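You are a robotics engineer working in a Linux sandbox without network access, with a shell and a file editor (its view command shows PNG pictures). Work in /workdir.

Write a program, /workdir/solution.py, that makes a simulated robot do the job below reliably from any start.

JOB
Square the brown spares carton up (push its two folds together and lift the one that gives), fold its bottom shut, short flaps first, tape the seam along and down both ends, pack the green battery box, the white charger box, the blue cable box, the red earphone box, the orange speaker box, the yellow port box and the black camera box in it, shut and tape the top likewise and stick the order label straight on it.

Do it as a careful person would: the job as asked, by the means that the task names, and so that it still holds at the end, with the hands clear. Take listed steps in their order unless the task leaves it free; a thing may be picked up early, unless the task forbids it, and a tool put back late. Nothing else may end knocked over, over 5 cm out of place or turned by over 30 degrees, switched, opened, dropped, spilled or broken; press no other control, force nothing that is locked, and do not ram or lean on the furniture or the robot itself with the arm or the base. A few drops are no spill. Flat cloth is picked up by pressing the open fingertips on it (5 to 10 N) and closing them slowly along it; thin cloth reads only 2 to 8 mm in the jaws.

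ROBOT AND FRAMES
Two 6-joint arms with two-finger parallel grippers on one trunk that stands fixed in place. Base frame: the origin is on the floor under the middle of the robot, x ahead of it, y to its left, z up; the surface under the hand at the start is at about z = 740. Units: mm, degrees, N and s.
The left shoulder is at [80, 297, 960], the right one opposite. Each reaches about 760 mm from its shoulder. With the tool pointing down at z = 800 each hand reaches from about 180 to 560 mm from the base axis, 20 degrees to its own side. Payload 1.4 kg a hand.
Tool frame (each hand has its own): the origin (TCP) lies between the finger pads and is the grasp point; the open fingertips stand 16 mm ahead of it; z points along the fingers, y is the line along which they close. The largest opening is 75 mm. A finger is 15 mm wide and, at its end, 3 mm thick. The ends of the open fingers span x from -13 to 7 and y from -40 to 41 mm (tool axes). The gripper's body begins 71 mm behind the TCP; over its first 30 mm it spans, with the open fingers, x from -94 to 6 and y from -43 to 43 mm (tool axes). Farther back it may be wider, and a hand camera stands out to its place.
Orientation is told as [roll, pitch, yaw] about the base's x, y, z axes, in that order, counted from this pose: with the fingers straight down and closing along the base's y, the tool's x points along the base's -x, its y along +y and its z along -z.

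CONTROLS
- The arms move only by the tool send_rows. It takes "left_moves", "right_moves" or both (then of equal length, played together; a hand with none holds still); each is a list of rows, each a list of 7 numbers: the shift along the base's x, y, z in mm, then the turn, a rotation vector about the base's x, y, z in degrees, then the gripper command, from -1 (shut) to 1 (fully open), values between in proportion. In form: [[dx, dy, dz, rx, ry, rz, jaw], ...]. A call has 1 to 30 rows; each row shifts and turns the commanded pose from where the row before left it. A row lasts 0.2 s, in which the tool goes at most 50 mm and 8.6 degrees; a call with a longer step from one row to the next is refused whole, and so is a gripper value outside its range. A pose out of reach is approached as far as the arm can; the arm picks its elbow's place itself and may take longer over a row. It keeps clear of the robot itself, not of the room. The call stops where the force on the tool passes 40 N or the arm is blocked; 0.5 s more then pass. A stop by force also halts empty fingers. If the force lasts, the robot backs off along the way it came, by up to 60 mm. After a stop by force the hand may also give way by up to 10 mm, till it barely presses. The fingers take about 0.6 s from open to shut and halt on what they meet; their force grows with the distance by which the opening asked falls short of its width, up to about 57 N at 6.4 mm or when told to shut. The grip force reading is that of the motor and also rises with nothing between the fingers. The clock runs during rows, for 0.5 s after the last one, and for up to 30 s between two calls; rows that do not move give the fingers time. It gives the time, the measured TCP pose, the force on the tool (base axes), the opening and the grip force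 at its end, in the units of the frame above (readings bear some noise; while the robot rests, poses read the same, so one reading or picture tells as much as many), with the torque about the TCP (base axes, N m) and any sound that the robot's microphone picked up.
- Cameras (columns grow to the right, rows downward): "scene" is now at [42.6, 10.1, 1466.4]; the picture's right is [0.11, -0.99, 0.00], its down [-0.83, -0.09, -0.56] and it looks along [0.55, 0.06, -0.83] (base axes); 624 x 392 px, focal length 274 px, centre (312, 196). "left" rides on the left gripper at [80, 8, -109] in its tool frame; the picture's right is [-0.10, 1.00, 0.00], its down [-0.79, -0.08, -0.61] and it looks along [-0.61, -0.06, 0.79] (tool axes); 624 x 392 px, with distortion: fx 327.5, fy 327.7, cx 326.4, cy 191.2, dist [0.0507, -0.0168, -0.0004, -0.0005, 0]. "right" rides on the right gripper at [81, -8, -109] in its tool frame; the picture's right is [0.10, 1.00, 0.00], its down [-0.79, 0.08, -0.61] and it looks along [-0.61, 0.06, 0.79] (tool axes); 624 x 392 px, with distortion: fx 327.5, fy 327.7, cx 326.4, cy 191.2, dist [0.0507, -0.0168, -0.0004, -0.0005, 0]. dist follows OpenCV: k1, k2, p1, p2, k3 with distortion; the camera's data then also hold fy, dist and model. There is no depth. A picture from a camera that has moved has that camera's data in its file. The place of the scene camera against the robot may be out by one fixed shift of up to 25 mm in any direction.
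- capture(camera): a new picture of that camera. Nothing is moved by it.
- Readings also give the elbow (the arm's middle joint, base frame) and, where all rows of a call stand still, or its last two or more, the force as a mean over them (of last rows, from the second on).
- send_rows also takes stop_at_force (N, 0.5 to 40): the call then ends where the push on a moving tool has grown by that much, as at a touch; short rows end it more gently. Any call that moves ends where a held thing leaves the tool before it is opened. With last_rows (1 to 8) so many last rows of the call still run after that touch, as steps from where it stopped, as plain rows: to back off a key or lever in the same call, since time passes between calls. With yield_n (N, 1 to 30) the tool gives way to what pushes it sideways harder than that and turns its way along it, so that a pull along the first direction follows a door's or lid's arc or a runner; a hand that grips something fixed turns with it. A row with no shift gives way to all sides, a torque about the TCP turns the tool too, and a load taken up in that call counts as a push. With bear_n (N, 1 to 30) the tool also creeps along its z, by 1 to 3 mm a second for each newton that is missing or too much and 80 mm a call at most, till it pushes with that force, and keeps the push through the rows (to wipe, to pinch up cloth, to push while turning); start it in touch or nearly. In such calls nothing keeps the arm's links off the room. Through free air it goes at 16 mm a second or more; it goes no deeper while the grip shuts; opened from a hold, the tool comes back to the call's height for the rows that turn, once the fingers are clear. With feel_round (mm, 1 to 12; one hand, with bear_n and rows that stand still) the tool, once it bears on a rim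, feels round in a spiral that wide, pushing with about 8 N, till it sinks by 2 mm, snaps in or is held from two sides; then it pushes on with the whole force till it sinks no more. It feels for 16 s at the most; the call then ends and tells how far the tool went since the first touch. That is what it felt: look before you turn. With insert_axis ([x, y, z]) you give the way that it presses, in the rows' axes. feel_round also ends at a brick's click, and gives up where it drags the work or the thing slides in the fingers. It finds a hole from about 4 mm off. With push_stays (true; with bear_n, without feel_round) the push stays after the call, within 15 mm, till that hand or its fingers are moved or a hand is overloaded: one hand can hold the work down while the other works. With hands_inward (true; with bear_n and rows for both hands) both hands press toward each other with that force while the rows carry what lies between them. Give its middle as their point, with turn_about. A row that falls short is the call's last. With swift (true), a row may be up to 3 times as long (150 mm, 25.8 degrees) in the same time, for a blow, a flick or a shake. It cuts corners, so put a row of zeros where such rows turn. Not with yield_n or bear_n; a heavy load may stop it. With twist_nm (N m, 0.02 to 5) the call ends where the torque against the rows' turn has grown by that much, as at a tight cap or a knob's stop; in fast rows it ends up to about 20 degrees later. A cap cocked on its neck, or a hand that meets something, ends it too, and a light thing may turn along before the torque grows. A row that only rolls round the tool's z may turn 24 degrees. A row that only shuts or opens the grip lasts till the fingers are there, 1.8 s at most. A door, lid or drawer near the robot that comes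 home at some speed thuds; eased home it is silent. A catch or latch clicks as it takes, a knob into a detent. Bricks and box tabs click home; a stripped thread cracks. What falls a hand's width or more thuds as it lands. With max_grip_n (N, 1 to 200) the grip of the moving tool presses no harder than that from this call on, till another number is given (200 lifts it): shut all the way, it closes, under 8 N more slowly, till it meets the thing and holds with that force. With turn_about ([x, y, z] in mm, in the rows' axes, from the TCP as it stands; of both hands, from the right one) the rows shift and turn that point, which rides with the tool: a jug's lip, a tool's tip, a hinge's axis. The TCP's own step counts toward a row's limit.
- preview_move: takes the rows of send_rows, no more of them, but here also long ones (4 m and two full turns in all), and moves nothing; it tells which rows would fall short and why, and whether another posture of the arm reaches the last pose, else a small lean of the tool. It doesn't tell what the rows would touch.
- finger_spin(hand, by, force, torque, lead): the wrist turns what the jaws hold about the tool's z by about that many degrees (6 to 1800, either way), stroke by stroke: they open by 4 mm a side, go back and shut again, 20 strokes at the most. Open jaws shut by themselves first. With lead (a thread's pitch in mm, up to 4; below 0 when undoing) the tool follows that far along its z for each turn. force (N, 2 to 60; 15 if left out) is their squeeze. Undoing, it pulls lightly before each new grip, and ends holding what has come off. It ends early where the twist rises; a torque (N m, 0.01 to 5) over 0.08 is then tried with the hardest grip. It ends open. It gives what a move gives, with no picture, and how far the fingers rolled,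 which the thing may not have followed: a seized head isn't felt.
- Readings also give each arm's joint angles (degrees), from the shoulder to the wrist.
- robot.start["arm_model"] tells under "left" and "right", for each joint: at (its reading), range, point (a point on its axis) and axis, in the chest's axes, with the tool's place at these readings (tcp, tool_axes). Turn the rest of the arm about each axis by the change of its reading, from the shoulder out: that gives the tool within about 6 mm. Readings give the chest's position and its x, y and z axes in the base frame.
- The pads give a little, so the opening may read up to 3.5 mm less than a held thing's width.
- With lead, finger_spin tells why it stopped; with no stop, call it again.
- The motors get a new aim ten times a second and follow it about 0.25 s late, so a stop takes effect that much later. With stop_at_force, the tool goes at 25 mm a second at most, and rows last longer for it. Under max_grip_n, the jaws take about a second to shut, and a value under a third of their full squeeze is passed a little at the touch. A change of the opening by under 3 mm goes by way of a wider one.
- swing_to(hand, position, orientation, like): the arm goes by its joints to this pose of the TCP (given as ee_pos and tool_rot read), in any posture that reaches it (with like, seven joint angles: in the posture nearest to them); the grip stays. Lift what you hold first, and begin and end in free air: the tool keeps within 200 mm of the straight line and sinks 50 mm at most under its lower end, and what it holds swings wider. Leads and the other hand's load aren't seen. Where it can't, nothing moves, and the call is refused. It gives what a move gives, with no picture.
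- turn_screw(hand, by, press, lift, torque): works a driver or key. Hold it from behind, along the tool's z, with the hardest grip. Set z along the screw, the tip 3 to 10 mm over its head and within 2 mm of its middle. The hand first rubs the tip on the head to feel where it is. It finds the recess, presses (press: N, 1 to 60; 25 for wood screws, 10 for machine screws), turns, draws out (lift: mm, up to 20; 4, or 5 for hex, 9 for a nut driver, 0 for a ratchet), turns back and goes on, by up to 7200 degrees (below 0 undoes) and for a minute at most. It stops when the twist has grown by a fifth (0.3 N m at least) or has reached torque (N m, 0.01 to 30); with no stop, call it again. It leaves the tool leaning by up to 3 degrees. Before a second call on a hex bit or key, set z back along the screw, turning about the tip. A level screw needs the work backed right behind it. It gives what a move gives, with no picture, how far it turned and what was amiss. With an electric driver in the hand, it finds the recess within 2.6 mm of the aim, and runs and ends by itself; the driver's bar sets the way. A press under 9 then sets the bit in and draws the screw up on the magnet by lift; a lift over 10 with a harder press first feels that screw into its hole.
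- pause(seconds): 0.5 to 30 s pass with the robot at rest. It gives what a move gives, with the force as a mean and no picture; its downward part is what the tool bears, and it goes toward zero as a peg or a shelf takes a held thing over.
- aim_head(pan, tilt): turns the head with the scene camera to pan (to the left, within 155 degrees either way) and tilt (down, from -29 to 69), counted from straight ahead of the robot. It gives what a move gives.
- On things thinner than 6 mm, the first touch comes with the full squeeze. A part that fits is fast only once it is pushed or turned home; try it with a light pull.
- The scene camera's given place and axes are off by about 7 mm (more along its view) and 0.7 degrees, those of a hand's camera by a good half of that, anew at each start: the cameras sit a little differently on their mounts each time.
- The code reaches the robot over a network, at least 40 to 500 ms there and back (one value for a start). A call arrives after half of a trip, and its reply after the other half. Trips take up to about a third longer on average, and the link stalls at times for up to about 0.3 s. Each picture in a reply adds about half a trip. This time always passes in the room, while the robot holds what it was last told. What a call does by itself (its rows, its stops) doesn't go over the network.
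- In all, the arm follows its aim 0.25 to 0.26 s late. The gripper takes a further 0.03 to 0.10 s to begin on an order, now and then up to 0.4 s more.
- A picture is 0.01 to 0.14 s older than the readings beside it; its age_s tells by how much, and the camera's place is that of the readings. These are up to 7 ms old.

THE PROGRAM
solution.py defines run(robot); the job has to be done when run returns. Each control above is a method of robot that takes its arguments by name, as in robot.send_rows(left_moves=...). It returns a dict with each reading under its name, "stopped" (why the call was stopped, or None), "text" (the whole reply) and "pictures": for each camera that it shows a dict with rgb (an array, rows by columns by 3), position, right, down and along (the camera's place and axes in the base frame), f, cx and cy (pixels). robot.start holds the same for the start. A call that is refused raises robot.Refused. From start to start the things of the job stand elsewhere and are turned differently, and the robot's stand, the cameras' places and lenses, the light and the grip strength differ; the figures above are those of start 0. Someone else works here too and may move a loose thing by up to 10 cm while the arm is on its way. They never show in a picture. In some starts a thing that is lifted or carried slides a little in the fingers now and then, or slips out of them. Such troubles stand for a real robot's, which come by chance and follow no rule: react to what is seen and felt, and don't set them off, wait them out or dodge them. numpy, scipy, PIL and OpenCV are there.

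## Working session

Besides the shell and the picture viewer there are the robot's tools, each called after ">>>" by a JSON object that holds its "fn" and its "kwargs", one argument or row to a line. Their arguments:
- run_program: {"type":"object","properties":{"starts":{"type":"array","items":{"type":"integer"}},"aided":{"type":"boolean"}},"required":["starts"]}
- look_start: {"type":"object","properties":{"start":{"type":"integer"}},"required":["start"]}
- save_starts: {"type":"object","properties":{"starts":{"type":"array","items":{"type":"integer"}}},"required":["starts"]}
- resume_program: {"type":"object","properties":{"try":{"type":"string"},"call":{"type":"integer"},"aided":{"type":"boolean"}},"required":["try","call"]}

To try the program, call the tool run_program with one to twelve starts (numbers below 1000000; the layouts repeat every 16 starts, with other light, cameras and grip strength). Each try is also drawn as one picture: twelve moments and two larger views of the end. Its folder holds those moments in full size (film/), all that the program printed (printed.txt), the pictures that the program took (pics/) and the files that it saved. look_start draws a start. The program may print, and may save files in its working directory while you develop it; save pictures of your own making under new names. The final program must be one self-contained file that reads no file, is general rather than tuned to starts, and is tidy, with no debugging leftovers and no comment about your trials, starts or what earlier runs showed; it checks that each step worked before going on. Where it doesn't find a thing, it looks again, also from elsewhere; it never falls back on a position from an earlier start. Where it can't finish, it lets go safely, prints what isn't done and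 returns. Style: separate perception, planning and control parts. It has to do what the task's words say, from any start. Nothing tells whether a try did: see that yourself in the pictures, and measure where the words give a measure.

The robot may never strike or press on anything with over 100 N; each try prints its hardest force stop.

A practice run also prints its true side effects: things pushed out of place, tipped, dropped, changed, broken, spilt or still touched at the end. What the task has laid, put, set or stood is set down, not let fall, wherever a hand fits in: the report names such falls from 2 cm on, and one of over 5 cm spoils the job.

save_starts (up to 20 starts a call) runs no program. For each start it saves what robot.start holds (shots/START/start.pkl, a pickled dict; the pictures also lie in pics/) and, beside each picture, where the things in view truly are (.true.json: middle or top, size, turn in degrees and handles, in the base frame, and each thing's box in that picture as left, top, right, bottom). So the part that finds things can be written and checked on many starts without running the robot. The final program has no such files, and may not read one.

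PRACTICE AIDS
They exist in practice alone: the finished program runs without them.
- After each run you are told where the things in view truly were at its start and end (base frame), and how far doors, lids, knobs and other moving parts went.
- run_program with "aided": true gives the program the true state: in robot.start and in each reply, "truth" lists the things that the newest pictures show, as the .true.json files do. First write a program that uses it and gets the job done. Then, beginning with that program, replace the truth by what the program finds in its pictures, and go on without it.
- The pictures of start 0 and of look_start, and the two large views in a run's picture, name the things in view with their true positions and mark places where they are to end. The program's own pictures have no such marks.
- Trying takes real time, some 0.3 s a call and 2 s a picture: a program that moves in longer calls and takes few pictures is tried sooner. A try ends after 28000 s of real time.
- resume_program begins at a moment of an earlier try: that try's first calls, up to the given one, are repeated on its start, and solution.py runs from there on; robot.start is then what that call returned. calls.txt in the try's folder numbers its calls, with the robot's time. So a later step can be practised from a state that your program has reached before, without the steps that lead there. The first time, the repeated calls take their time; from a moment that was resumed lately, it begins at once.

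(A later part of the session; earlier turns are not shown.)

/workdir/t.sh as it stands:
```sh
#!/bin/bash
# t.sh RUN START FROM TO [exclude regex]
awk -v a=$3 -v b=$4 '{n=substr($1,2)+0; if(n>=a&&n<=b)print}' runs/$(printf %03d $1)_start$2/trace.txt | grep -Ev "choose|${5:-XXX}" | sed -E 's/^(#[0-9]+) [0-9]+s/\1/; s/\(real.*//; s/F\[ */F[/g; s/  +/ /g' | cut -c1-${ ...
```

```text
truly, at the start (base frame, mm): brown spares carton middle [448.0, 99.0, 742.0], turned -99.0 degrees; green battery box middle [677.0, -11.0, 749.0], turned 13.0 degrees; brown spares carton inside top [404.0, 106.0, 828.0], turned -99.0 degrees; white charger box middle [407.0, 331.0, 757.0], turned -91.0 degrees; blue cable box middle [658.0, 340.0, 752.0], turned 179.0 degrees; red earphone box middle [370.0, 406.0, 754.0], turned 90.0 degrees; orange speaker box middle [528.0, 292.0, 753.0], turned 143.0 degrees; yellow port box middle [375.0, -242.0, 750.0], turned -109.0 degrees; black camera box middle [571.0, 376.0, 751.0], turned -139.0 degrees; brown spares carton back bottom flap middle [329.0, -55.0, 752.0], turned to 0.0 degrees (shut 90.0, open 0.0); brown spares carton back wall middle [422.0, -69.0, 752.0], turned to 178.0 degrees (shut 90.0, open 0.0); brown spares carton front bottom flap middle [355.0, 113.0, 742.0], turned to 0.0 degrees (shut 90.0, open 0.0); brown spares carton left bottom flap middle [364.0, 148.0, 749.0], turned to 0.0 degrees (shut 90.0, open 0.0); brown spares carton back top flap middle [515.0, -83.0, 752.0], turned to 0.0 degrees (shut 90.0, open 0.0); brown spares carton left wall middle [453.0, 134.0, 749.0], turned to 2.0 degrees (shut 90.0, open 0.0); brown spares carton front top flap middle [540.0, 85.0, 742.0], turned to 0.0 degrees (shut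 90.0, open 0.0)
truly, at the end (base frame, mm): brown spares carton middle [485.0, 91.0, 792.0], turned -32.0 degrees; order label middle [435.0, -33.0, 845.0], turned -123.0 degrees; brown spares carton left top flap middle [374.0, 60.0, 839.0], turned to 90.0 degrees (shut 90.0, open 0.0); brown spares carton left wall middle [337.0, 83.0, 792.0], turned to 88.7 degrees (shut 90.0, open 0.0); brown spares carton front top flap middle [462.0, 55.0, 843.0], turned to 90.2 degrees (shut 90.0, open 0.0); brown spares carton back top flap middle [418.0, -21.0, 843.0], turned to 90.2 degrees (shut 90.0, open 0.0); brown spares carton back wall middle [395.0, -57.0, 792.0], turned to 91.3 degrees (shut 90.0, open 0.0); red tape gun middle [499.0, -304.0, 769.0], turned 5.0 degrees; brown spares carton left bottom flap middle [374.0, 60.0, 745.0], turned to 89.7 degrees (shut 90.0, open 0.0); brown spares carton right top flap middle [506.0, -26.0, 839.0], turned to 90.0 degrees (shut 90.0, open 0.0)
truly, parts that move: brown spares carton back bottom flap turns from 90 (shut) to 0 (open) degrees: 0 at the start, 0 to 90.3 on the way, 90 at the end; brown spares carton back wall turns from 90 (shut) to 0 (open) degrees: 178 at the start, 45 to 178 on the way, 91.3 at the end; brown spares carton front bottom flap turns from 90 (shut) to 0 (open) degrees: 0 at the start, -0.7 to 90.3 on the way, 90 at the end; brown spares carton left bottom flap turns from 90 (shut) to 0 (open) degrees: 0 at the start, 0 to 146.1 on the way, 89.7 at the end; brown spares carton back top flap turns from 90 (shut) to 0 (open) degrees: 0 at the start, -2.4 to 90.3 on the way, 90.2 at the end; brown spares carton left wall turns from 90 (shut) to 0 (open) degrees: 2 at the start, 2 to 135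 on the way, 88.7 at the end; brown spares carton front top flap turns from 90 (shut) to 0 (open) degrees: 0 at the start, -0.3 to 90.3 on the way, 90.2 at the end; brown spares carton left top flap turns from 90 (shut) to 0 (open) degrees: 0 at the start, -1.4 to 145.9 on the way, 90 at the end
#56 107s !! stopped in row 7 (left hand): the force on the tool passed its limit at 40 N (the readings are from after the stop); the commanded pose is now the measured one
Drawing back, as stopped in row 7 (left hand): the force on the tool passed its limit at 40 N (the readings are from after the stop); the commanded pose is now the measured one.
#283 594s !! stopped in row 5 (right hand): the held thing left the tool; the commanded pose is now the measured one
Drawing back, as stopped in row 5 (right hand): the held thing left the tool; the commanded pose is now the measured one.
#302 624s !! right hand out of reach, approached as far as the arm can: row 3 (row 3: the arm would meet the robot's body; short by 4.0 mm and 0.0 degrees)
Drawing back, as the right hand fell short of its way.
The order is packed, taped and labelled.
#521 1074s end real 890 cpu 16

start 67: the program ran to its end; ended at 137 s after 78 calls; force stops 0; side effects: none; picture: runs/070_start67/film.png
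truly, at the start (base frame, mm): brown spares carton middle [438.0, -83.0, 742.0], turned -75.0 degrees; green battery box middle [665.0, 106.0, 749.0], turned -22.0 degrees; brown spares carton inside top [395.0, -95.0, 828.0], turned -75.0 degrees; white charger box middle [424.0, 133.0, 757.0], turned -151.0 degrees; blue cable box middle [422.0, 255.0, 752.0], turned 6.0 degrees; red earphone box middle [501.0, 237.0, 754.0], turned 18.0 degrees; orange speaker box middle [559.0, 123.0, 753.0], turned 28.0 degrees; yellow port box middle [307.0, -421.0, 750.0], turned -62.0 degrees; black camera box middle [314.0, 229.0, 751.0], turned 8.0 degrees; order label middle [682.0, -482.0, 815.0], turned -143.0 degrees; brown spares carton back bottom flap middle [391.0, -272.0, 752.0], turned to 0.0 degrees (shut 90.0, open 0.0); brown spares carton front bottom flap middle [347.0, -107.0, 742.0], turned to 0.0 degrees (shut 90.0, open 0.0); brown spares carton left bottom flap middle [342.0, -72.0, 749.0], turned to 0.0 degrees (shut 90.0, open 0.0); brown spares carton back wall middle [482.0, -247.0, 752.0], turned to 178.0 degrees (shut 90.0, open 0.0); brown spares carton left wall middle [429.0, -49.0, 749.0], turned to 2.0 degrees (shut 90.0, open 0.0); brown spares carton back top flap middle [572.0, -223.0, 752.0], turned to 0.0 degrees (shut 90.0, open 0.0)
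truly, at the end (base frame, mm): brown spares carton middle [438.0, -83.0, 742.0], turned -75.0 degrees; green battery box middle [665.0, 106.0, 749.0], turned -22.0 degrees; brown spares carton inside top [395.0, -95.0, 828.0], turned -75.0 degrees; white charger box middle [424.0, 133.0, 757.0], turned -151.0 degrees; blue cable box middle [422.0, 255.0, 752.0], turned 6.0 degrees; red earphone box middle [501.0, 237.0, 754.0], turned 18.0 degrees; orange speaker box middle [559.0, 123.0, 753.0], turned 28.0 degrees; yellow port box middle [307.0, -421.0, 750.0], turned -62.0 degrees; black camera box middle [314.0, 229.0, 751.0], turned 8.0 degrees; order label middle [682.0, -482.0, 815.0], turned -143.0 degrees; brown spares carton back bottom flap middle [391.0, -272.0, 752.0], turned to 0.0 degrees (shut 90.0, open 0.0); brown spares carton front bottom flap middle [347.0, -107.0, 742.0], turned to 0.0 degrees (shut 90.0, open 0.0); brown spares carton back wall middle [482.0, -247.0, 752.0], turned to 178.0 degrees (shut 90.0, open 0.0); brown spares carton left bottom flap middle [342.0, -72.0, 749.0], turned to 0.0 degrees (shut 90.0, open 0.0); red tape gun middle [449.0, -458.0, 769.0], turned 5.0 degrees
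truly, parts that move: brown spares carton back bottom flap turns from 90 (shut) to 0 (open) degrees: 0 at the start, 0 to 0 on the way, 0 at the end; brown spares carton front bottom flap turns from 90 (shut) to 0 (open) degrees: 0 at the start, 0 to 0 on the way, 0 at the end; brown spares carton left bottom flap turns from 90 (shut) to 0 (open) degrees: 0 at the start, 0 to 0 on the way, 0 at the end; brown spares carton back wall turns from 90 (shut) to 0 (open) degrees: 178 at the start, 178 to 178 on the way, 178 at the end; brown spares carton left wall turns from 90 (shut) to 0 (open) degrees: 2 at the start, 2 to 2 on the way, 2 at the end; brown spares carton back top flap turns from 90 (shut) to 0 (open) degrees: 0 at the start, 0 to 0 on the way, 0 at the end; brown spares carton left top flap turns from 90 (shut) to 0 (open) degrees: 0 at the start, 0 to 0 on the way, 0 at the end; brown spares carton front top flap turns from 90 (shut) to 0 (open) degrees: 0 at the start, 0 to 0 on the way, 0 at the end
Drawing back, as there is no room to lay the gun ready.
Drawing back, as there is no room to lay the gun ready.
Drawing back, as there is no room to lay the gun ready.
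Drawing back, as there is no room to lay the gun ready.
Stopped at step 2, as there is no room to lay the gun ready.
Not done: find the things; clear the place of work; square the carton up; stand the carton bottom up; fold the short flaps of the bottom; turn the bottom's seam to the gun; shut and tape the bottom; stand the carton upright; draw the carton near; pack the green box; pack the blue box; pack the yellow box; pack the red box; pack the white box; pack the black box; pack the orange box; fold the short flaps of the top; turn the top's seam to the gun; shut and tape the top; stick the label on.
#78 136s end real 105 cpu 7

start 68: the program ran to its end; ended at 1034 s after 512 calls; force stops 1, the hardest at 45 N; side effects: none; picture: runs/070_start68/film.png
truly, at the start (base frame, mm): brown spares carton middle [420.0, -19.0, 742.0], turned -111.0 degrees; green battery box middle [414.0, 179.0, 749.0], turned -13.0 degrees; brown spares carton inside top [378.0, -3.0, 828.0], turned -111.0 degrees; white charger box middle [275.0, 161.0, 757.0], turned 94.0 degrees; blue cable box middle [539.0, 227.0, 752.0], turned 122.0 degrees; red earphone box middle [274.0, 308.0, 754.0], turned -176.0 degrees; orange speaker box middle [556.0, 314.0, 753.0], turned 78.0 degrees; yellow port box middle [325.0, -331.0, 750.0], turned -60.0 degrees; black camera box middle [428.0, 282.0, 751.0], turned 16.0 degrees; order label middle [635.0, -394.0, 815.0], turned -132.0 degrees; brown spares carton back bottom flap middle [272.0, -145.0, 752.0], turned to 0.0 degrees (shut 90.0, open 0.0); brown spares carton front bottom flap middle [332.0, 14.0, 742.0], turned to 0.0 degrees (shut 90.0, open 0.0); brown spares carton left bottom flap middle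 [348.0, 46.0, 749.0], turned to 0.0 degrees (shut 90.0, open 0.0); brown spares carton back wall middle [360.0, -178.0, 752.0], turned to 178.0 degrees (shut 90.0, open 0.0); brown spares carton left wall middle [432.0, 14.0, 749.0], turned to 2.0 degrees (shut 90.0, open 0.0); brown spares carton back top flap middle [448.0, -211.0, 752.0], turned to 0.0 degrees (shut 90.0, open 0.0)
truly, at the end (base frame, mm): brown spares carton middle [449.0, 54.0, 792.0], turned -32.0 degrees; order label middle [396.0, -73.0, 845.0], turned -124.0 degrees; brown spares carton back top flap middle [382.0, -58.0, 843.0], turned to 90.2 degrees (shut 90.0, open 0.0); brown spares carton back wall middle [359.0, -94.0, 792.0], turned to 91.2 degrees (shut 90.0, open 0.0); brown spares carton left top flap middle [338.0, 23.0, 839.0], turned to 90.0 degrees (shut 90.0, open 0.0); red tape gun middle [408.0, -405.0, 769.0], turned 5.0 degrees; brown spares carton left wall middle [301.0, 45.0, 792.0], turned to 88.8 degrees (shut 90.0, open 0.0); brown spares carton right top flap middle [470.0, -63.0, 839.0], turned to 90.0 degrees (shut 90.0, open 0.0); brown spares carton front top flap middle [426.0, 18.0, 843.0], turned to 90.2 degrees (shut 90.0, open 0.0); brown spares carton right wall middle [507.0, -85.0, 792.0], turned to 88.8 degrees (shut 90.0, open 0.0); brown spares carton back bottom flap middle [382.0, -58.0, 742.0], turned to 90.0 degrees (shut 90.0, open 0.0)
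truly, parts that move: brown spares carton back bottom flap turns from 90 (shut) to 0 (open) degrees: 0 at the start, 0 to 90.3 on the way, 90 at the end; brown spares carton front bottom flap turns from 90 (shut) to 0 (open) degrees: 0 at the start, -0.8 to 90.3 on the way, 90 at the end; brown spares carton left bottom flap turns from 90 (shut) to 0 (open) degrees: 0 at the start, 0 to 147.4 on the way, 89.7 at the end; brown spares carton back wall turns from 90 (shut) to 0 (open) degrees: 178 at the start, 45 to 178 on the way, 91.2 at the end; brown spares carton left wall turns from 90 (shut) to 0 (open) degrees: 2 at the start, 2 to 135 on the way, 88.8 at the end; brown spares carton back top flap turns from 90 (shut) to 0 (open) degrees: 0 at the start, -1.6 to 90.3 on the way, 90.2 at the end; brown spares carton left top flap turns from 90 (shut) to 0 (open) degrees: 0 at the start, -1.4 to 145.8 on the way, 90 at the end; brown spares carton front top flap turns from 90 (shut) to 0 (open) degrees: 0 at the start, 0 to 90.3 on the way, 90.2 at the end
#258 539s !! stopped in row 6 (right hand): the force on the tool passed its limit at 45 N (the readings are from after the stop) (hand on the robot's body); the commanded pose is now the measured one
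Drawing back, as stopped in row 6 (right hand): the force on the tool passed its limit at 45 N (the readings are from after the stop) (hand on the robot's body); the commanded pose is now the measured one.
#324 665s !! stopped in row 5 (left hand): the held thing left the tool; the commanded pose is now the measured one
Drawing back, as stopped in row 5 (left hand): the held thing left the tool; the commanded pose is now the measured one.
The order is packed, taped and labelled.
#512 1034s end real 860 cpu 15

start 69: the program ran to its end; ended at 537 s after 258 calls; force stops 0; side effects: none; picture: runs/070_start69/film.png
truly, at the start (base frame, mm): brown spares carton middle [387.0, 41.0, 742.0], turned -94.0 degrees; green battery box middle [399.0, 232.0, 749.0], turned -110.0 degrees; brown spares carton inside top [343.0, 44.0, 828.0], turned -94.0 degrees; white charger box middle [295.0, 263.0, 757.0], turned -118.0 degrees; blue cable box middle [578.0, 71.0, 752.0], turned -40.0 degrees; red earphone box middle [258.0, 353.0, 754.0], turned -9.0 degrees; orange speaker box middle [505.0, 296.0, 753.0], turned 159.0 degrees; yellow port box middle [297.0, -343.0, 750.0], turned -65.0 degrees; black camera box middle [492.0, 211.0, 751.0], turned 162.0 degrees; order label middle [642.0, -343.0, 815.0], turned -136.0 degrees; brown spares carton back bottom flap middle [281.0, -122.0, 752.0], turned to 0.0 degrees (shut 90.0, open 0.0); brown spares carton back wall middle [374.0, -129.0, 752.0], turned to 178.0 degrees (shut 90.0, open 0.0); brown spares carton front bottom flap middle [294.0, 48.0, 742.0], turned to 0.0 degrees (shut 90.0, open 0.0); brown spares carton left bottom flap middle [300.0, 83.0, 749.0], turned to 0.0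 degrees (shut 90.0, open 0.0); brown spares carton left wall middle [390.0, 76.0, 749.0], turned to 2.0 degrees (shut 90.0, open 0.0); brown spares carton back top flap middle [468.0, -136.0, 752.0], turned to 0.0 degrees (shut 90.0, open 0.0)
truly, at the end (base frame, mm): brown spares carton middle [262.0, 18.0, 876.0], turned -55.0 degrees; green battery box middle [397.0, 342.0, 749.0], turned -82.0 degrees; brown spares carton inside top [333.0, 68.0, 921.0], turned -55.0 degrees; white charger box middle [295.0, 263.0, 757.0], turned -118.0 degrees; blue cable box middle [565.0, -252.0, 752.0], turned -85.0 degrees; red earphone box middle [258.0, 353.0, 754.0], turned -9.0 degrees; orange speaker box middle [505.0, 296.0, 753.0], turned 159.0 degrees; yellow port box middle [429.0, -494.0, 750.0], turned 156.0 degrees; black camera box middle [492.0, 211.0, 751.0], turned 162.0 degrees; order label middle [642.0, -343.0, 815.0], turned -136.0 degrees; brown spares carton left bottom flap middle [288.0, 128.0, 923.0], turned to 90.0 degrees (shut 90.0, open 0.0); brown spares carton left wall middle [264.0, 165.0, 876.0], turned to 87.7 degrees (shut 90.0, open 0.0); brown spares carton back bottom flap middle [372.0, 88.0, 927.0], turned to 90.2 degrees (shut 90.0, open 0.0); brown spares carton front bottom flap middle [297.0, 43.0, 927.0], turned to 90.2 degrees (shut 90.0, open 0.0); brown spares carton back wall middle [408.0, 113.0, 876.0], turned to 92.3 degrees (shut 90.0, open 0.0); brown spares carton left top flap middle [264.0, 165.0, 787.0], turned to -0.0 degrees (shut 90.0, open 0.0)
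truly, parts that move: brown spares carton back bottom flap turns from 90 (shut) to 0 (open) degrees: 0 at the start, -0.5 to 90.3 on the way, 90.2 at the end; brown spares carton back wall turns from 90 (shut) to 0 (open) degrees: 178 at the start, 45 to 178 on the way, 92.3 at the end; brown spares carton front bottom flap turns from 90 (shut) to 0 (open) degrees: 0 at the start, -0.5 to 90.3 on the way, 90.2 at the end; brown spares carton left bottom flap turns from 90 (shut) to 0 (open) degrees: 0 at the start, 0 to 146.4 on the way, 90 at the end; brown spares carton left wall turns from 90 (shut) to 0 (open) degrees: 2 at the start, 2 to 135 on the way, 87.7 at the end; brown spares carton back top flap turns from 90 (shut) to 0 (open) degrees: 0 at the start, -10.7 to 0.2 on the way, -2.1 at the end; brown spares carton left top flap turns from 90 (shut) to 0 (open) degrees: 0 at the start, 0 to 0 on the way, -0 at the end; brown spares carton front top flap turns from 90 (shut) to 0 (open) degrees: 0 at the start, 0 to 1.9 on the way, 1.6 at the end
#161 350s !! stopped in row 6 (right hand): the held thing left the tool; the commanded pose is now the measured one
Drawing back, as stopped in row 6 (right hand): the held thing left the tool; the commanded pose is now the measured one.
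Drawing back, as the tape has torn.
Drawing back, as the right hand has no room for its move.
Drawing back, as the right hand has no room for its move.
Stopped at step 8, as the right hand has no room for its move.
Not done: shut and tape the bottom; stand the carton upright; draw the carton near; pack the green box; pack the blue box; pack the yellow box; pack the red box; pack the white box; pack the black box; pack the orange box; fold the short flaps of the top; turn the top's seam to the gun; shut and tape the top; stick the label on.
#258 537s end real 446 cpu 9

start 70: the program ran to its end; ended at 1069 s after 436 calls; force stops 0; side effects: none; picture: runs/070_start70/film.png
truly, at the start (base frame, mm): brown spares carton middle [395.0, 74.0, 742.0], turned -92.0 degrees; green battery box middle [420.0, 323.0, 749.0], turned 61.0 degrees; brown spares carton inside top [351.0, 76.0, 828.0], turned -92.0 degrees; white charger box middle [292.0, 290.0, 757.0], turned -71.0 degrees; blue cable box middle [575.0, 249.0, 752.0], turned 171.0 degrees; red earphone box middle [258.0, 402.0, 754.0], turned -28.0 degrees; orange speaker box middle [539.0, 353.0, 753.0], turned -30.0 degrees; yellow port box middle [265.0, -277.0, 750.0], turned -89.0 degrees; black camera box middle [398.0, 413.0, 751.0], turned 1.0 degrees; order label middle [645.0, -331.0, 815.0], turned -124.0 degrees; brown spares carton back bottom flap middle [295.0, -92.0, 752.0], turned to 0.0 degrees (shut 90.0, open 0.0); brown spares carton front bottom flap middle [301.0, 78.0, 742.0], turned to 0.0 degrees (shut 90.0, open 0.0); brown spares carton left bottom flap middle [307.0, 113.0, 749.0], turned to 0.0 degrees (shut 90.0, open 0.0); brown spares carton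 back wall middle [388.0, -96.0, 752.0], turned to 178.0 degrees (shut 90.0, open 0.0); brown spares carton left wall middle [397.0, 109.0, 749.0], turned to 2.0 degrees (shut 90.0, open 0.0); brown spares carton back top flap middle [482.0, -99.0, 752.0], turned to 0.0 degrees (shut 90.0, open 0.0)
truly, at the end (base frame, mm): brown spares carton middle [459.0, 104.0, 792.0], turned -28.0 degrees; order label middle [417.0, -26.0, 845.0], turned -119.0 degrees; brown spares carton left top flap middle [351.0, 65.0, 839.0], turned to 90.0 degrees (shut 90.0, open 0.0); red tape gun middle [402.0, -307.0, 769.0], turned 6.0 degrees; brown spares carton left wall middle [312.0, 84.0, 792.0], turned to 88.8 degrees (shut 90.0, open 0.0); brown spares carton front top flap middle [439.0, 66.0, 843.0], turned to 90.2 degrees (shut 90.0, open 0.0); brown spares carton back top flap middle [401.0, -12.0, 843.0], turned to 90.2 degrees (shut 90.0, open 0.0); brown spares carton back wall middle [380.0, -50.0, 792.0], turned to 91.2 degrees (shut 90.0, open 0.0); brown spares carton right top flap middle [489.0, -11.0, 839.0], turned to 90.0 degrees (shut 90.0, open 0.0)
truly, parts that move: brown spares carton back bottom flap turns from 90 (shut) to 0 (open) degrees: 0 at the start, 0 to 90.3 on the way, 90 at the end; brown spares carton front bottom flap turns from 90 (shut) to 0 (open) degrees: 0 at the start, -1.1 to 90.3 on the way, 90 at the end; brown spares carton left bottom flap turns from 90 (shut) to 0 (open) degrees: 0 at the start, 0 to 149.3 on the way, 89.7 at the end; brown spares carton back wall turns from 90 (shut) to 0 (open) degrees: 178 at the start, 45 to 178 on the way, 91.2 at the end; brown spares carton left wall turns from 90 (shut) to 0 (open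) degrees: 2 at the start, 2 to 135 on the way, 88.8 at the end; brown spares carton back top flap turns from 90 (shut) to 0 (open) degrees: 0 at the start, -1.6 to 90.3 on the way, 90.2 at the end; brown spares carton left top flap turns from 90 (shut) to 0 (open) degrees: 0 at the start, -1.5 to 145.9 on the way, 90 at the end; brown spares carton front top flap turns from 90 (shut) to 0 (open) degrees: 0 at the start, 0 to 90.3 on the way, 90.2 at the end
The order is packed, taped and labelled.
#436 1068s end real 873 cpu 14

start 71: the program ran to its end; ended at 529 s after 258 calls; force stops 0; side effects: pk charger on the floor; picture: runs/070_start71/film.png
truly, at the start (base frame, mm): brown spares carton middle [523.0, -87.0, 742.0], turned -100.0 degrees; green battery box middle [547.0, 227.0, 749.0], turned 51.0 degrees; brown spares carton inside top [479.0, -79.0, 828.0], turned -100.0 degrees; white charger box middle [379.0, 130.0, 757.0], turned 167.0 degrees; blue cable box middle [722.0, -102.0, 752.0], turned 53.0 degrees; red earphone box middle [421.0, 231.0, 754.0], turned -140.0 degrees; orange speaker box middle [678.0, 191.0, 753.0], turned 149.0 degrees; yellow port box middle [480.0, -414.0, 750.0], turned -116.0 degrees; black camera box middle [743.0, 35.0, 751.0], turned 151.0 degrees; brown spares carton back bottom flap middle [400.0, -237.0, 752.0], turned to 0.0 degrees (shut 90.0, open 0.0); brown spares carton back wall middle [492.0, -254.0, 752.0], turned to 178.0 degrees (shut 90.0, open 0.0); brown spares carton front bottom flap middle [431.0, -70.0, 742.0], turned to 0.0 degrees (shut 90.0, open 0.0); brown spares carton left bottom flap middle [441.0, -36.0, 749.0], turned to 0.0 degrees (shut 90.0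, open 0.0); brown spares carton back top flap middle [585.0, -271.0, 752.0], turned to 0.0 degrees (shut 90.0, open 0.0); brown spares carton left wall middle [529.0, -52.0, 749.0], turned to 2.0 degrees (shut 90.0, open 0.0); brown spares carton front top flap middle [615.0, -103.0, 742.0], turned to 0.0 degrees (shut 90.0, open 0.0)
truly, at the end (base frame, mm): brown spares carton middle [348.0, 160.0, 876.0], turned -87.0 degrees; brown spares carton inside top [434.0, 165.0, 921.0], turned -87.0 degrees; white charger box middle [607.0, 124.0, 17.0], turned 171.0 degrees; blue cable box middle [722.0, -102.0, 752.0], turned 53.0 degrees; orange speaker box middle [678.0, 191.0, 753.0], turned 149.0 degrees; yellow port box middle [374.0, -591.0, 750.0], turned -97.0 degrees; black camera box middle [743.0, 35.0, 751.0], turned 151.0 degrees; order label middle [779.0, -458.0, 815.0], turned -147.0 degrees; brown spares carton left bottom flap middle [428.0, 240.0, 923.0], turned to 90.0 degrees (shut 90.0, open 0.0); brown spares carton front bottom flap middle [391.0, 163.0, 927.0], turned to 90.1 degrees (shut 90.0, open 0.0); brown spares carton back bottom flap middle [478.0, 161.0, 927.0], turned to 90.2 degrees (shut 90.0, open 0.0); brown spares carton right bottom flap middle [440.0, 83.0, 923.0], turned to 90.5 degrees (shut 90.0, open 0.0); brown spares carton front top flap middle [348.0, 160.0, 783.0], turned to 0.9 degrees (shut 90.0, open 0.0); brown spares carton back wall middle [521.0, 163.0, 876.0], turned to 92.3 degrees (shut 90.0, open 0.0); brown spares carton right wall middle [441.0, 40.0, 876.0], turned to 87.7 degrees (shut 90.0, open 0.0); brown spares carton back top flap middle [522.0, 164.0, 783.0], turned to -0.7 degrees (shut 90.0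, open 0.0)
truly, parts that move: brown spares carton back bottom flap turns from 90 (shut) to 0 (open) degrees: 0 at the start, 0 to 90.3 on the way, 90.2 at the end; brown spares carton back wall turns from 90 (shut) to 0 (open) degrees: 178 at the start, 45 to 178 on the way, 92.3 at the end; brown spares carton front bottom flap turns from 90 (shut) to 0 (open) degrees: 0 at the start, -0.4 to 90.3 on the way, 90.1 at the end; brown spares carton left bottom flap turns from 90 (shut) to 0 (open) degrees: 0 at the start, 0 to 143.9 on the way, 90 at the end; brown spares carton back top flap turns from 90 (shut) to 0 (open) degrees: 0 at the start, -1 to 0 on the way, -0.7 at the end; brown spares carton left wall turns from 90 (shut) to 0 (open) degrees: 2 at the start, 2 to 135 on the way, 87.7 at the end; brown spares carton front top flap turns from 90 (shut) to 0 (open) degrees: 0 at the start, 0 to 1.3 on the way, 0.9 at the end; brown spares carton left top flap turns from 90 (shut) to 0 (open) degrees: 0 at the start, 0 to 0 on the way, -0 at the end
Drawing back, as the tape has torn.
#171 385s !! heard: thud
Drawing back, as the left hand has no room for its move.
Drawing back, as the left hand has no room for its move.
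Drawing back, as the left hand has no room for its move.
Stopped at step 8, as the left hand has no room for its move.
Not done: shut and tape the bottom; stand the carton upright; draw the carton near; pack the green box; pack the blue box; pack the yellow box; pack the red box; pack the white box; pack the black box; pack the orange box; fold the short flaps of the top; turn the top's seam to the gun; shut and tape the top; stick the label on.
#258 528s end real 455 cpu 10
```

```bash
cd /workdir; W=190 ./t.sh 70 71 125 190 'long'; echo; W=190 ./t.sh 70 69 150 225 'long'
```

```text
#125 over R(miss[-1,-3,1] F[0.7 0.2 -0.7] w47.4)
#127 took R(miss[-1,-2,2] F[0.1 0.3 -0.4] w22.0) (22)
#131 lowered R(miss[3,-4,2] F[-0.4 0.6 -0.3] w21.9)
#132 put (0 0 0) R(miss[-1,0,3] F[0.2 0.2 -1.2] w21.9)
#137 gun 1 0.63 0.97 [447,-386,769]/83(e-2,4,0/3)
#137 taping 15 0.34 18 (38 -44)
#139 check 0.75 0.75 [489,-22,876] h-31 Z[0,0,-1] a87 f[90,90,0,0] TRUE e[1,-2,-1] r[0,0,0] a87 lb87 rb90
#149 held L(miss[6,-2,5] F[-0.3 -0.1 -12.3] w37.9)
#152 gun 2 0.70 0.82 [447,-386,769]/81(e-2,5,0/1)
#153 over R(miss[0,-4,1] F[-0.1 0.7 0.2] w47.7)
#155 took R(miss[0,-2,0] F[0.5 0.5 -1.2] w21.7) (22)
#159 stroke near r[139,-6,-65] F[0.4 0.2 1.3] l[-44,23,6] F[0.2 -0.2 -12.7]
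#160 stroke stuck r[135,-1,-58] F[-5.2 -0.7 1.2] l[-45,22,6] F[3.7 -0.1 -13. ]
#161 !! heard: rip
#162 !! heard: rip
#162 stroke up r[124,-5,2] F[0.1 -0.1 1.2] l[-45,22,6] F[0.5 -0.1 -13. ]
#166 stroke over r[110,0,13] F[-0.2 -0.2 0.7] l[-45,23,6] F[0.6 -0.1 -13.1]
#167 !! heard: rip
#167 stroke on r[128,-43,-23] F[-5.5 -0.1 0.6] l[-45,22,6] F[1. -0.1 -13.4]
#168 !! heard: snap
#170 failed the tape has torn
#171 !! heard: thud
#178 lowered R(miss[1,-6,3] F[0.4 1.5 -1.6] w21.7)
#179 put (0 0 0) R(miss[2,1,5] F[-0. 0.6 -2.8] w21.7)
#187 carton 3 0.44 0.32 [403,119,876] h1 Z[0,0,-1] a89 f[90,90,90,90] TRUE e[-30,-39,-1] r[0,0,88] a87 bb90 fb90 lb90 rb90
#187 carton 3 0.70 0.56 [433,154,876] h-86 Z[0,0,-1] a88 f[90,90,90,90] TRUE e[0,-4,-1] r[0,0,-180] a87 bb90 fb90 lb90 rb90
#188 gun 1 0.64 0.95 [446,-379,769]/82(e-2,4,0/3)

#154 held L(miss[3,-5,6] F[0.4 -0. -12.8] w37.7)
#157 gun 2 0.64 0.66 [327,-350,769]/81(e-6,7,0/1)
#158 over R(miss[-2,-2,-3] F[-0. 0.4 0.7] w47.8)
#160 took R(miss[0,-3,-1] F[0.1 0.9 -0.5] w21.9) (22)
#161 !! stopped in row 6 (right hand): the held thing left the tool; the commanded pose is now the measured one
#161 failed stopped in row 6 (right hand): the held thing left the tool; the commanded pose is now the measured one
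#172 carton 3 0.82 0.68 [417,-22,876] h-25 Z[0,0,-1] a89 f[90,90,57,56] TRUE e[-1,2,-1] r[0,0,0] a87 bb53 fb53 lb89 rb89
#173 gun 1 0.67 0.98 [335,-356,769]/85(e-3,6,0/3)
#173 taping 15 0.34 24 (38 -20)
#175 check 0.81 0.81 [417,-22,876] h-25 Z[0,0,-1] a89 f[90,90,57,56] TRUE e[-1,2,-1] r[0,0,0] a87 bb53 fb53 lb89 rb89
#181 held L(miss[2,-6,6] F[1.1 -0.1 -13.6] w38.3)
#184 gun 2 0.65 0.68 [331,-356,769]/84(e-6,6,0/2)
#185 over R(miss[-1,-2,-1] F[0.1 0.2 0.9] w47.6)
#187 took R(miss[-1,-2,-1] F[0.2 0.4 0.2] w22.0) (22)
#191 stroke near r[140,-4,-64] F[0. -0.9 2.2] l[-46,17,6] F[1.6 0.3 -14.1]
#192 stroke stuck r[143,0,-54] F[-5.7 -0.8 1.1] l[-47,18,6] F[4.7 0.2 -14.1]
#193 !! heard: rip
#194 !! heard: rip
#194 stroke up r[127,-2,10] F[0.2 0. 0.5] l[-46,17,6] F[1.6 0.3 -14.2]
#196 stroke over r[118,-2,11] F[-0.1 -0. 0.6] l[-46,17,6] F[1.6 0.3 -14.2]
#197 !! heard: rip
#197 stroke on r[135,-42,-13] F[-6.2 0.2 0.3] l[-48,17,6] F[2.1 0.4 -14.7]
#198 !! heard: snap
#200 failed the tape has torn
#208 lowered R(miss[-1,-2,0] F[0.1 0.7 -0.4] w22.0)
#209 put (0 0 0) R(miss[-3,2,-1] F[0.1 -0. 0.3] w22.0)
#217 carton 3 0.79 0.67 [321,64,876] h-54 Z[0,0,-1] a86 f[90,90,90,90] TRUE e[0,-1,-1] r[0,0,0] a87 bb90 fb90 lb90
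#218 gun 1 0.69 0.96 [331,-349,769]/86(?)
#221 carton 3 0.89 0.65 [321,64,876] h-54 Z[0,0,-1] a87 f[90,90,90,90] TRUE e[-1,-1,-1] r[0,0,0] a87 bb90 fb90 lb90
#223 taped (0.33 0.00 1.00)
#223 taping -19 0.24 -38 (50 -20)
#223 failed the right hand has no room for its move
```

```bash
cd /workdir && cat ts.sh; ./ts.sh '070_*' | cut -c1-170;  ./ts.sh '064_*' | cut -c1-130; sed -n '/^class Gun/,/^class Label/p' p/c_things.py
```

```text
#!/bin/bash
# compact tape strokes: ts.sh glob
for d in runs/$1; do [ -f $d/trace.txt ] && grep -E 'stroke|heard|taped|failed|held L' $d/trace.txt | sed -E 's/^#[0-9]+ [0-9]+s //; s/ l\[.*//; s/stroke ([a-z]+) r\[([-0-9]+),([-0-9]+),([-0-9]+)\].*/\1(\2,\3,\4)/; s/!! heard: //; s/^held.*/\n'$(basename $d | sed 's/start//')'/; s/^over//; s/failed (.{25}).*/FAIL \1/' | tr '\n' ' ' | sed -E 's/ ([0-9]{3}_[0-9]+) /\n\1 /g; s/rip/r/g; s/near\([^)]*\) //g'; done; echo

070_60 stuck(135,0,-55) FAIL the tape has not taken on 
070_60 stuck(140,1,-54) r r up(124,-2,9) (111,1,13) r, r on(86,-2,10) r, r, r, r along(-113,0,9) out(-148,3,-14) r, r down(-136,1,-50) snap taped (1.00 1.00 1.00) 
070_60 r stuck(138,1,-49) r r up(125,-4,7) (111,-1,13) r, r on(85,-2,9) r, r, r, r along(-109,6,10) out(-149,0,-14) r down(-138,2,-42) r snap taped (1.00 1.00 1.00) 
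070_61 stuck(138,2,-55) r r up(126,-4,7) (109,-2,13) r, r on(91,0,15) r, r, r, r along(-107,7,14) out(-147,-2,-16) r, r down(-140,1,-56) snap taped (1.00 1.00 1.00) 
070_61 r stuck(140,0,-49) snap, r r up(126,-5,5) (115,-2,12) r on(109,-9,13) r r, r, r, r along(-106,5,13) out(-146,-2,-16) r, r down(-139,1,-48) snap taped (1.00 1.00 1.
070_62 stuck(139,1,-55) r r up(128,-2,9) (111,1,12) r, r on(83,-2,10) r, r, r, r along(-112,4,10) out(-150,0,-15) r, r down(-137,2,-52) snap taped (1.00 1.00 1.00) 
070_62 r stuck(140,1,-47) r r up(125,-2,9) (114,-2,11) r, r on(81,-4,8) r, r, r, r along(-110,5,8) out(-149,-2,-17) r down(-135,-1,-41) r snap taped (1.00 1.00 1.00) FAIL
070_63 FAIL stopped in row 7 (right h 
070_63 stuck(139,0,-54) r r up(127,-3,8) (109,-3,10) r, r on(88,-1,11) r, r, r, r along(-109,7,11) out(-148,-1,-17) r, r down(-140,2,-56) snap taped (1.00 1.00 1.00) 
070_63 r stuck(141,1,-46) r r up(128,-3,9) (112,-1,13) r on(81,-6,8) r, r, r, r along(-110,2,8) out(-146,-1,-15) r down(-137,0,-42) r snap taped (1.00 1.00 1.00) 
070_64 r stuck(140,2,-51) r r up(129,-2,11) (110,-2,14) r on(82,-3,9) r, r, r, r along(-111,3,10) out(-147,0,-15) r, r down(-135,1,-52) snap taped (1.00 1.00 1.00) FAIL s
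070_64 FAIL stopped in row 2 (right h 
070_64 r stuck(144,1,-46) r r up(130,-2,7) (117,-1,10) r, r on(82,-4,8) r r, r, r along(-111,5,9) out(-145,-1,-17) r down(-132,-1,-42) r snap taped (1.00 1.00 1.00) 
070_65 stuck(138,-1,-57) r up(126,-4,8) (111,1,15) r, r on(94,2,18) r, r, r, r along(-107,9,17) out(-148,-2,-18) r, r down(-140,0,-56) snap taped (1.00 1.00 1.00) FAIL st
070_65 r stuck(141,2,-47) r r up(127,-4,9) (113,-1,14) r on(83,-4,9) r, r, r, r along(-110,3,9) out(-146,-2,-14) r down(-134,-4,-41) r snap taped (1.00 1.00 1.00) FAIL st
070_66 stuck(138,1,-57) r r up(129,-1,9) (114,0,12) r, r on(90,1,14) r, r, r, r along(-105,5,14) out(-148,1,-15) r, r down(-139,4,-53) snap taped (1.00 1.00 1.00) FAIL st
070_66 r stuck(140,-1,-52) r r up(127,-2,6) (112,-2,11) r, r on(86,-3,8) r, r, r, r along(-109,2,9) out(-147,0,-16) r down(-135,0,-41) r snap taped (1.00 1.00 1.00) FAIL 
070_68 stuck(137,2,-51) r r up(128,-3,10) (112,-3,12) r, r on(87,-1,11) r, r, r, r along(-109,5,11) out(-148,1,-15) r, r down(-140,4,-53) snap taped (1.00 1.00 1.00) FAIL
070_68 r stuck(139,-1,-47) r r up(129,-2,11) (114,0,15) r on(87,-1,11) r, r, r, r along(-108,3,9) out(-149,1,-16) r, r down(-137,2,-42) snap taped (1.00 1.00 1.00) 
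070_69 FAIL stopped in row 6 (right h 
070_69 stuck(143,0,-54) r r up(127,-2,10) (118,-2,11) r on(135,-42,-13) snap failed the tape has torn taped (0.33 0.00 1.00) FAIL the right hand has no roo taped (0.33 0.
070_70 stuck(142,-1,-56) r r up(129,-1,9) (111,-5,9) r, r on(88,-2,12) r, r, r, r along(-106,5,14) out(-148,-2,-15) r, r down(-133,-2,-52) snap taped (1.00 1.00 1.00) 
070_70 r stuck(144,-3,-45) r r up(129,-3,11) (120,-6,7) r on(83,-7,9) r r, r, r along(-108,0,11) out(-146,-2,-13) r down(-132,-4,-42) r, r r, snap taped (1.00 1.00 1.00) 
070_71 stuck(135,-1,-58) r r up(124,-5,2) (110,0,13) r on(128,-43,-23) snap failed the tape has torn thud taped (0.17 0.00 1.00) FAIL the left hand has no room taped (0.2
FAIL stopped in row 5 (right h 
064_48 stuck(138,1,-55) r r up(130,-2,11) (112,-1,12) r, r on(88,0,14) r, r, r, r along(-111,8,13) out(-148,0,-15) r, r down(-138,
064_48 r stuck(140,1,-47) r r up(127,-4,8) (116,-3,11) r, r on(81,-5,7) r, r, r, r along(-112,2,8) out(-148,-2,-16) r down(-133,-2
064_49 stuck(134,0,-53) r r up(126,-6,10) (107,-3,15) r, r on(83,-6,10) r, r, r, r along(-111,1,9) out(-146,-4,-14) r, r down(-138
064_49 r stuck(137,-2,-47) r r up(127,-7,9) (108,-5,14) r on(84,-9,10) r, r, r, r along(-109,1,10) out(-146,-3,-14) r, r down(-137
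064_50 stuck(137,0,-58) r r up(127,-3,6) (112,1,12) r, r on(90,0,14) r, r, r along(-104,3,13) r out(-149,0,-15) r, r down(-142,4,-
064_51 stuck(135,1,-55) r r up(128,-3,7) (111,-1,10) r, r on(86,0,10) r, r, r, r along(-109,6,10) out(-147,1,-16) r, r down(-139,4
064_51 r stuck(137,0,-47) r r up(127,-3,10) (111,-1,14) r, r on(82,-4,9) r, r, r, r along(-111,7,9) out(-147,1,-15) r down(-138,3,
064_53 FAIL stopped in row 6 (right h 
064_53 stuck(143,1,-53) r r up(126,-2,8) (118,-1,12) r, r on(88,0,13) r, r, r, r along(-110,7,13) out(-148,-1,-16) r, r down(-136,
064_53 r stuck(146,4,-45) r r up(124,-6,5) (117,-1,10) r on(84,-3,6) r r, r, r along(-122,6,0) out(-146,-1,-19) r down(-129,-5,-39
064_54 stuck(143,-3,-54) r r up(129,-4,8) (116,-3,10) r on(86,-6,10) r, r, r, r along(-106,3,13) out(-146,-3,-14) r, r down(-132,-
064_54 r stuck(144,-2,-44) r r up(131,-5,10) (116,-4,11) r, r on(86,-5,13) r, r, r, r along(-107,3,15) out(-146,-4,-14) r, r down(
064_55 stuck(137,2,-58) r r up(123,-3,2) (111,2,10) r, r on(87,1,11) r, r, r, r along(-111,3,11) out(-149,0,-17) r, r down(-136,1,
064_56 stuck(141,-3,-58) r r up(130,-4,8) (111,-2,11) r, r on(87,-2,11) r, r, r, r along(-104,1,10) out(-146,-4,-17) r, r down(-13
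064_56 FAIL stopped in row 6 (right h 
064_56 r stuck(142,-2,-49) r r up(130,-4,7) (117,-3,7) r on(107,-13,9) r r, r, r, r along(-107,3,9) out(-146,-1,-17) r down(-134,-
064_57 stuck(134,0,-57) r r up(128,-5,5) (108,-2,10) r, r on(90,1,12) r, r, r, r along(-108,7,11) out(-147,-2,-18) r, r down(-140,
064_57 r stuck(137,1,-52) r r up(130,-3,7) (109,0,11) r, r on(89,0,9) r, r, r, r along(-107,6,9) out(-146,2,-16) r, r down(-137,3,
064_58 stuck(138,-3,-56) r r up(130,-5,9) (113,-5,10) r on(88,-3,10) r, r, r, r along(-108,2,11) out(-146,-4,-17) r, r down(-136,-
064_59 stuck(140,0,-55) FAIL the tape has not taken on 
064_59 FAIL stopped in row 7 (right h 
064_59 stuck(141,1,-53) r r up(130,-4,8) (110,-3,11) r on(87,-1,12) r, r, r, r along(-109,6,13) out(-147,-2,-16) r, r down(-136,0,
064_59 r stuck(139,0,-50) snap, r r up(129,-3,7) (111,-1,12) r, r on(90,0,13) r, r, r, r along(-109,6,14) out(-147,-1,-16) r, r do
class Gun:
    """The tape gun.  Lying on its side, its x runs from the handle to the roller and its z is up."""

    LYING, HANDLE, WEIGHT = 29.0, 24.0, 4.1
    ROLLER, MASS_CENTRE = vec(140, -57, 0), vec(15, -10, -4)

    @staticmethod
    def blocks(pose):
        """The handle, the roll and the head."""
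        return [span(pose, (-155, -27), (-30, -6), (-14, 14)), span(pose, (-21, 87), (-49, 59), (-29, 27)),
                span(pose, (70, 165), (-72, -20), (-29, 29))]

    @classmethod
    def parts(cls, pose):
        """The coloured parts: the handle and the roll."""
        roll = [(33 + 54 * cos(a), 5 + 54 * sin(a), z) for a in range(0, 360, 15) for z in (-24, 24)]
        return [cls.blocks(pose)[0].corners, pose(roll)]


class Label:
```

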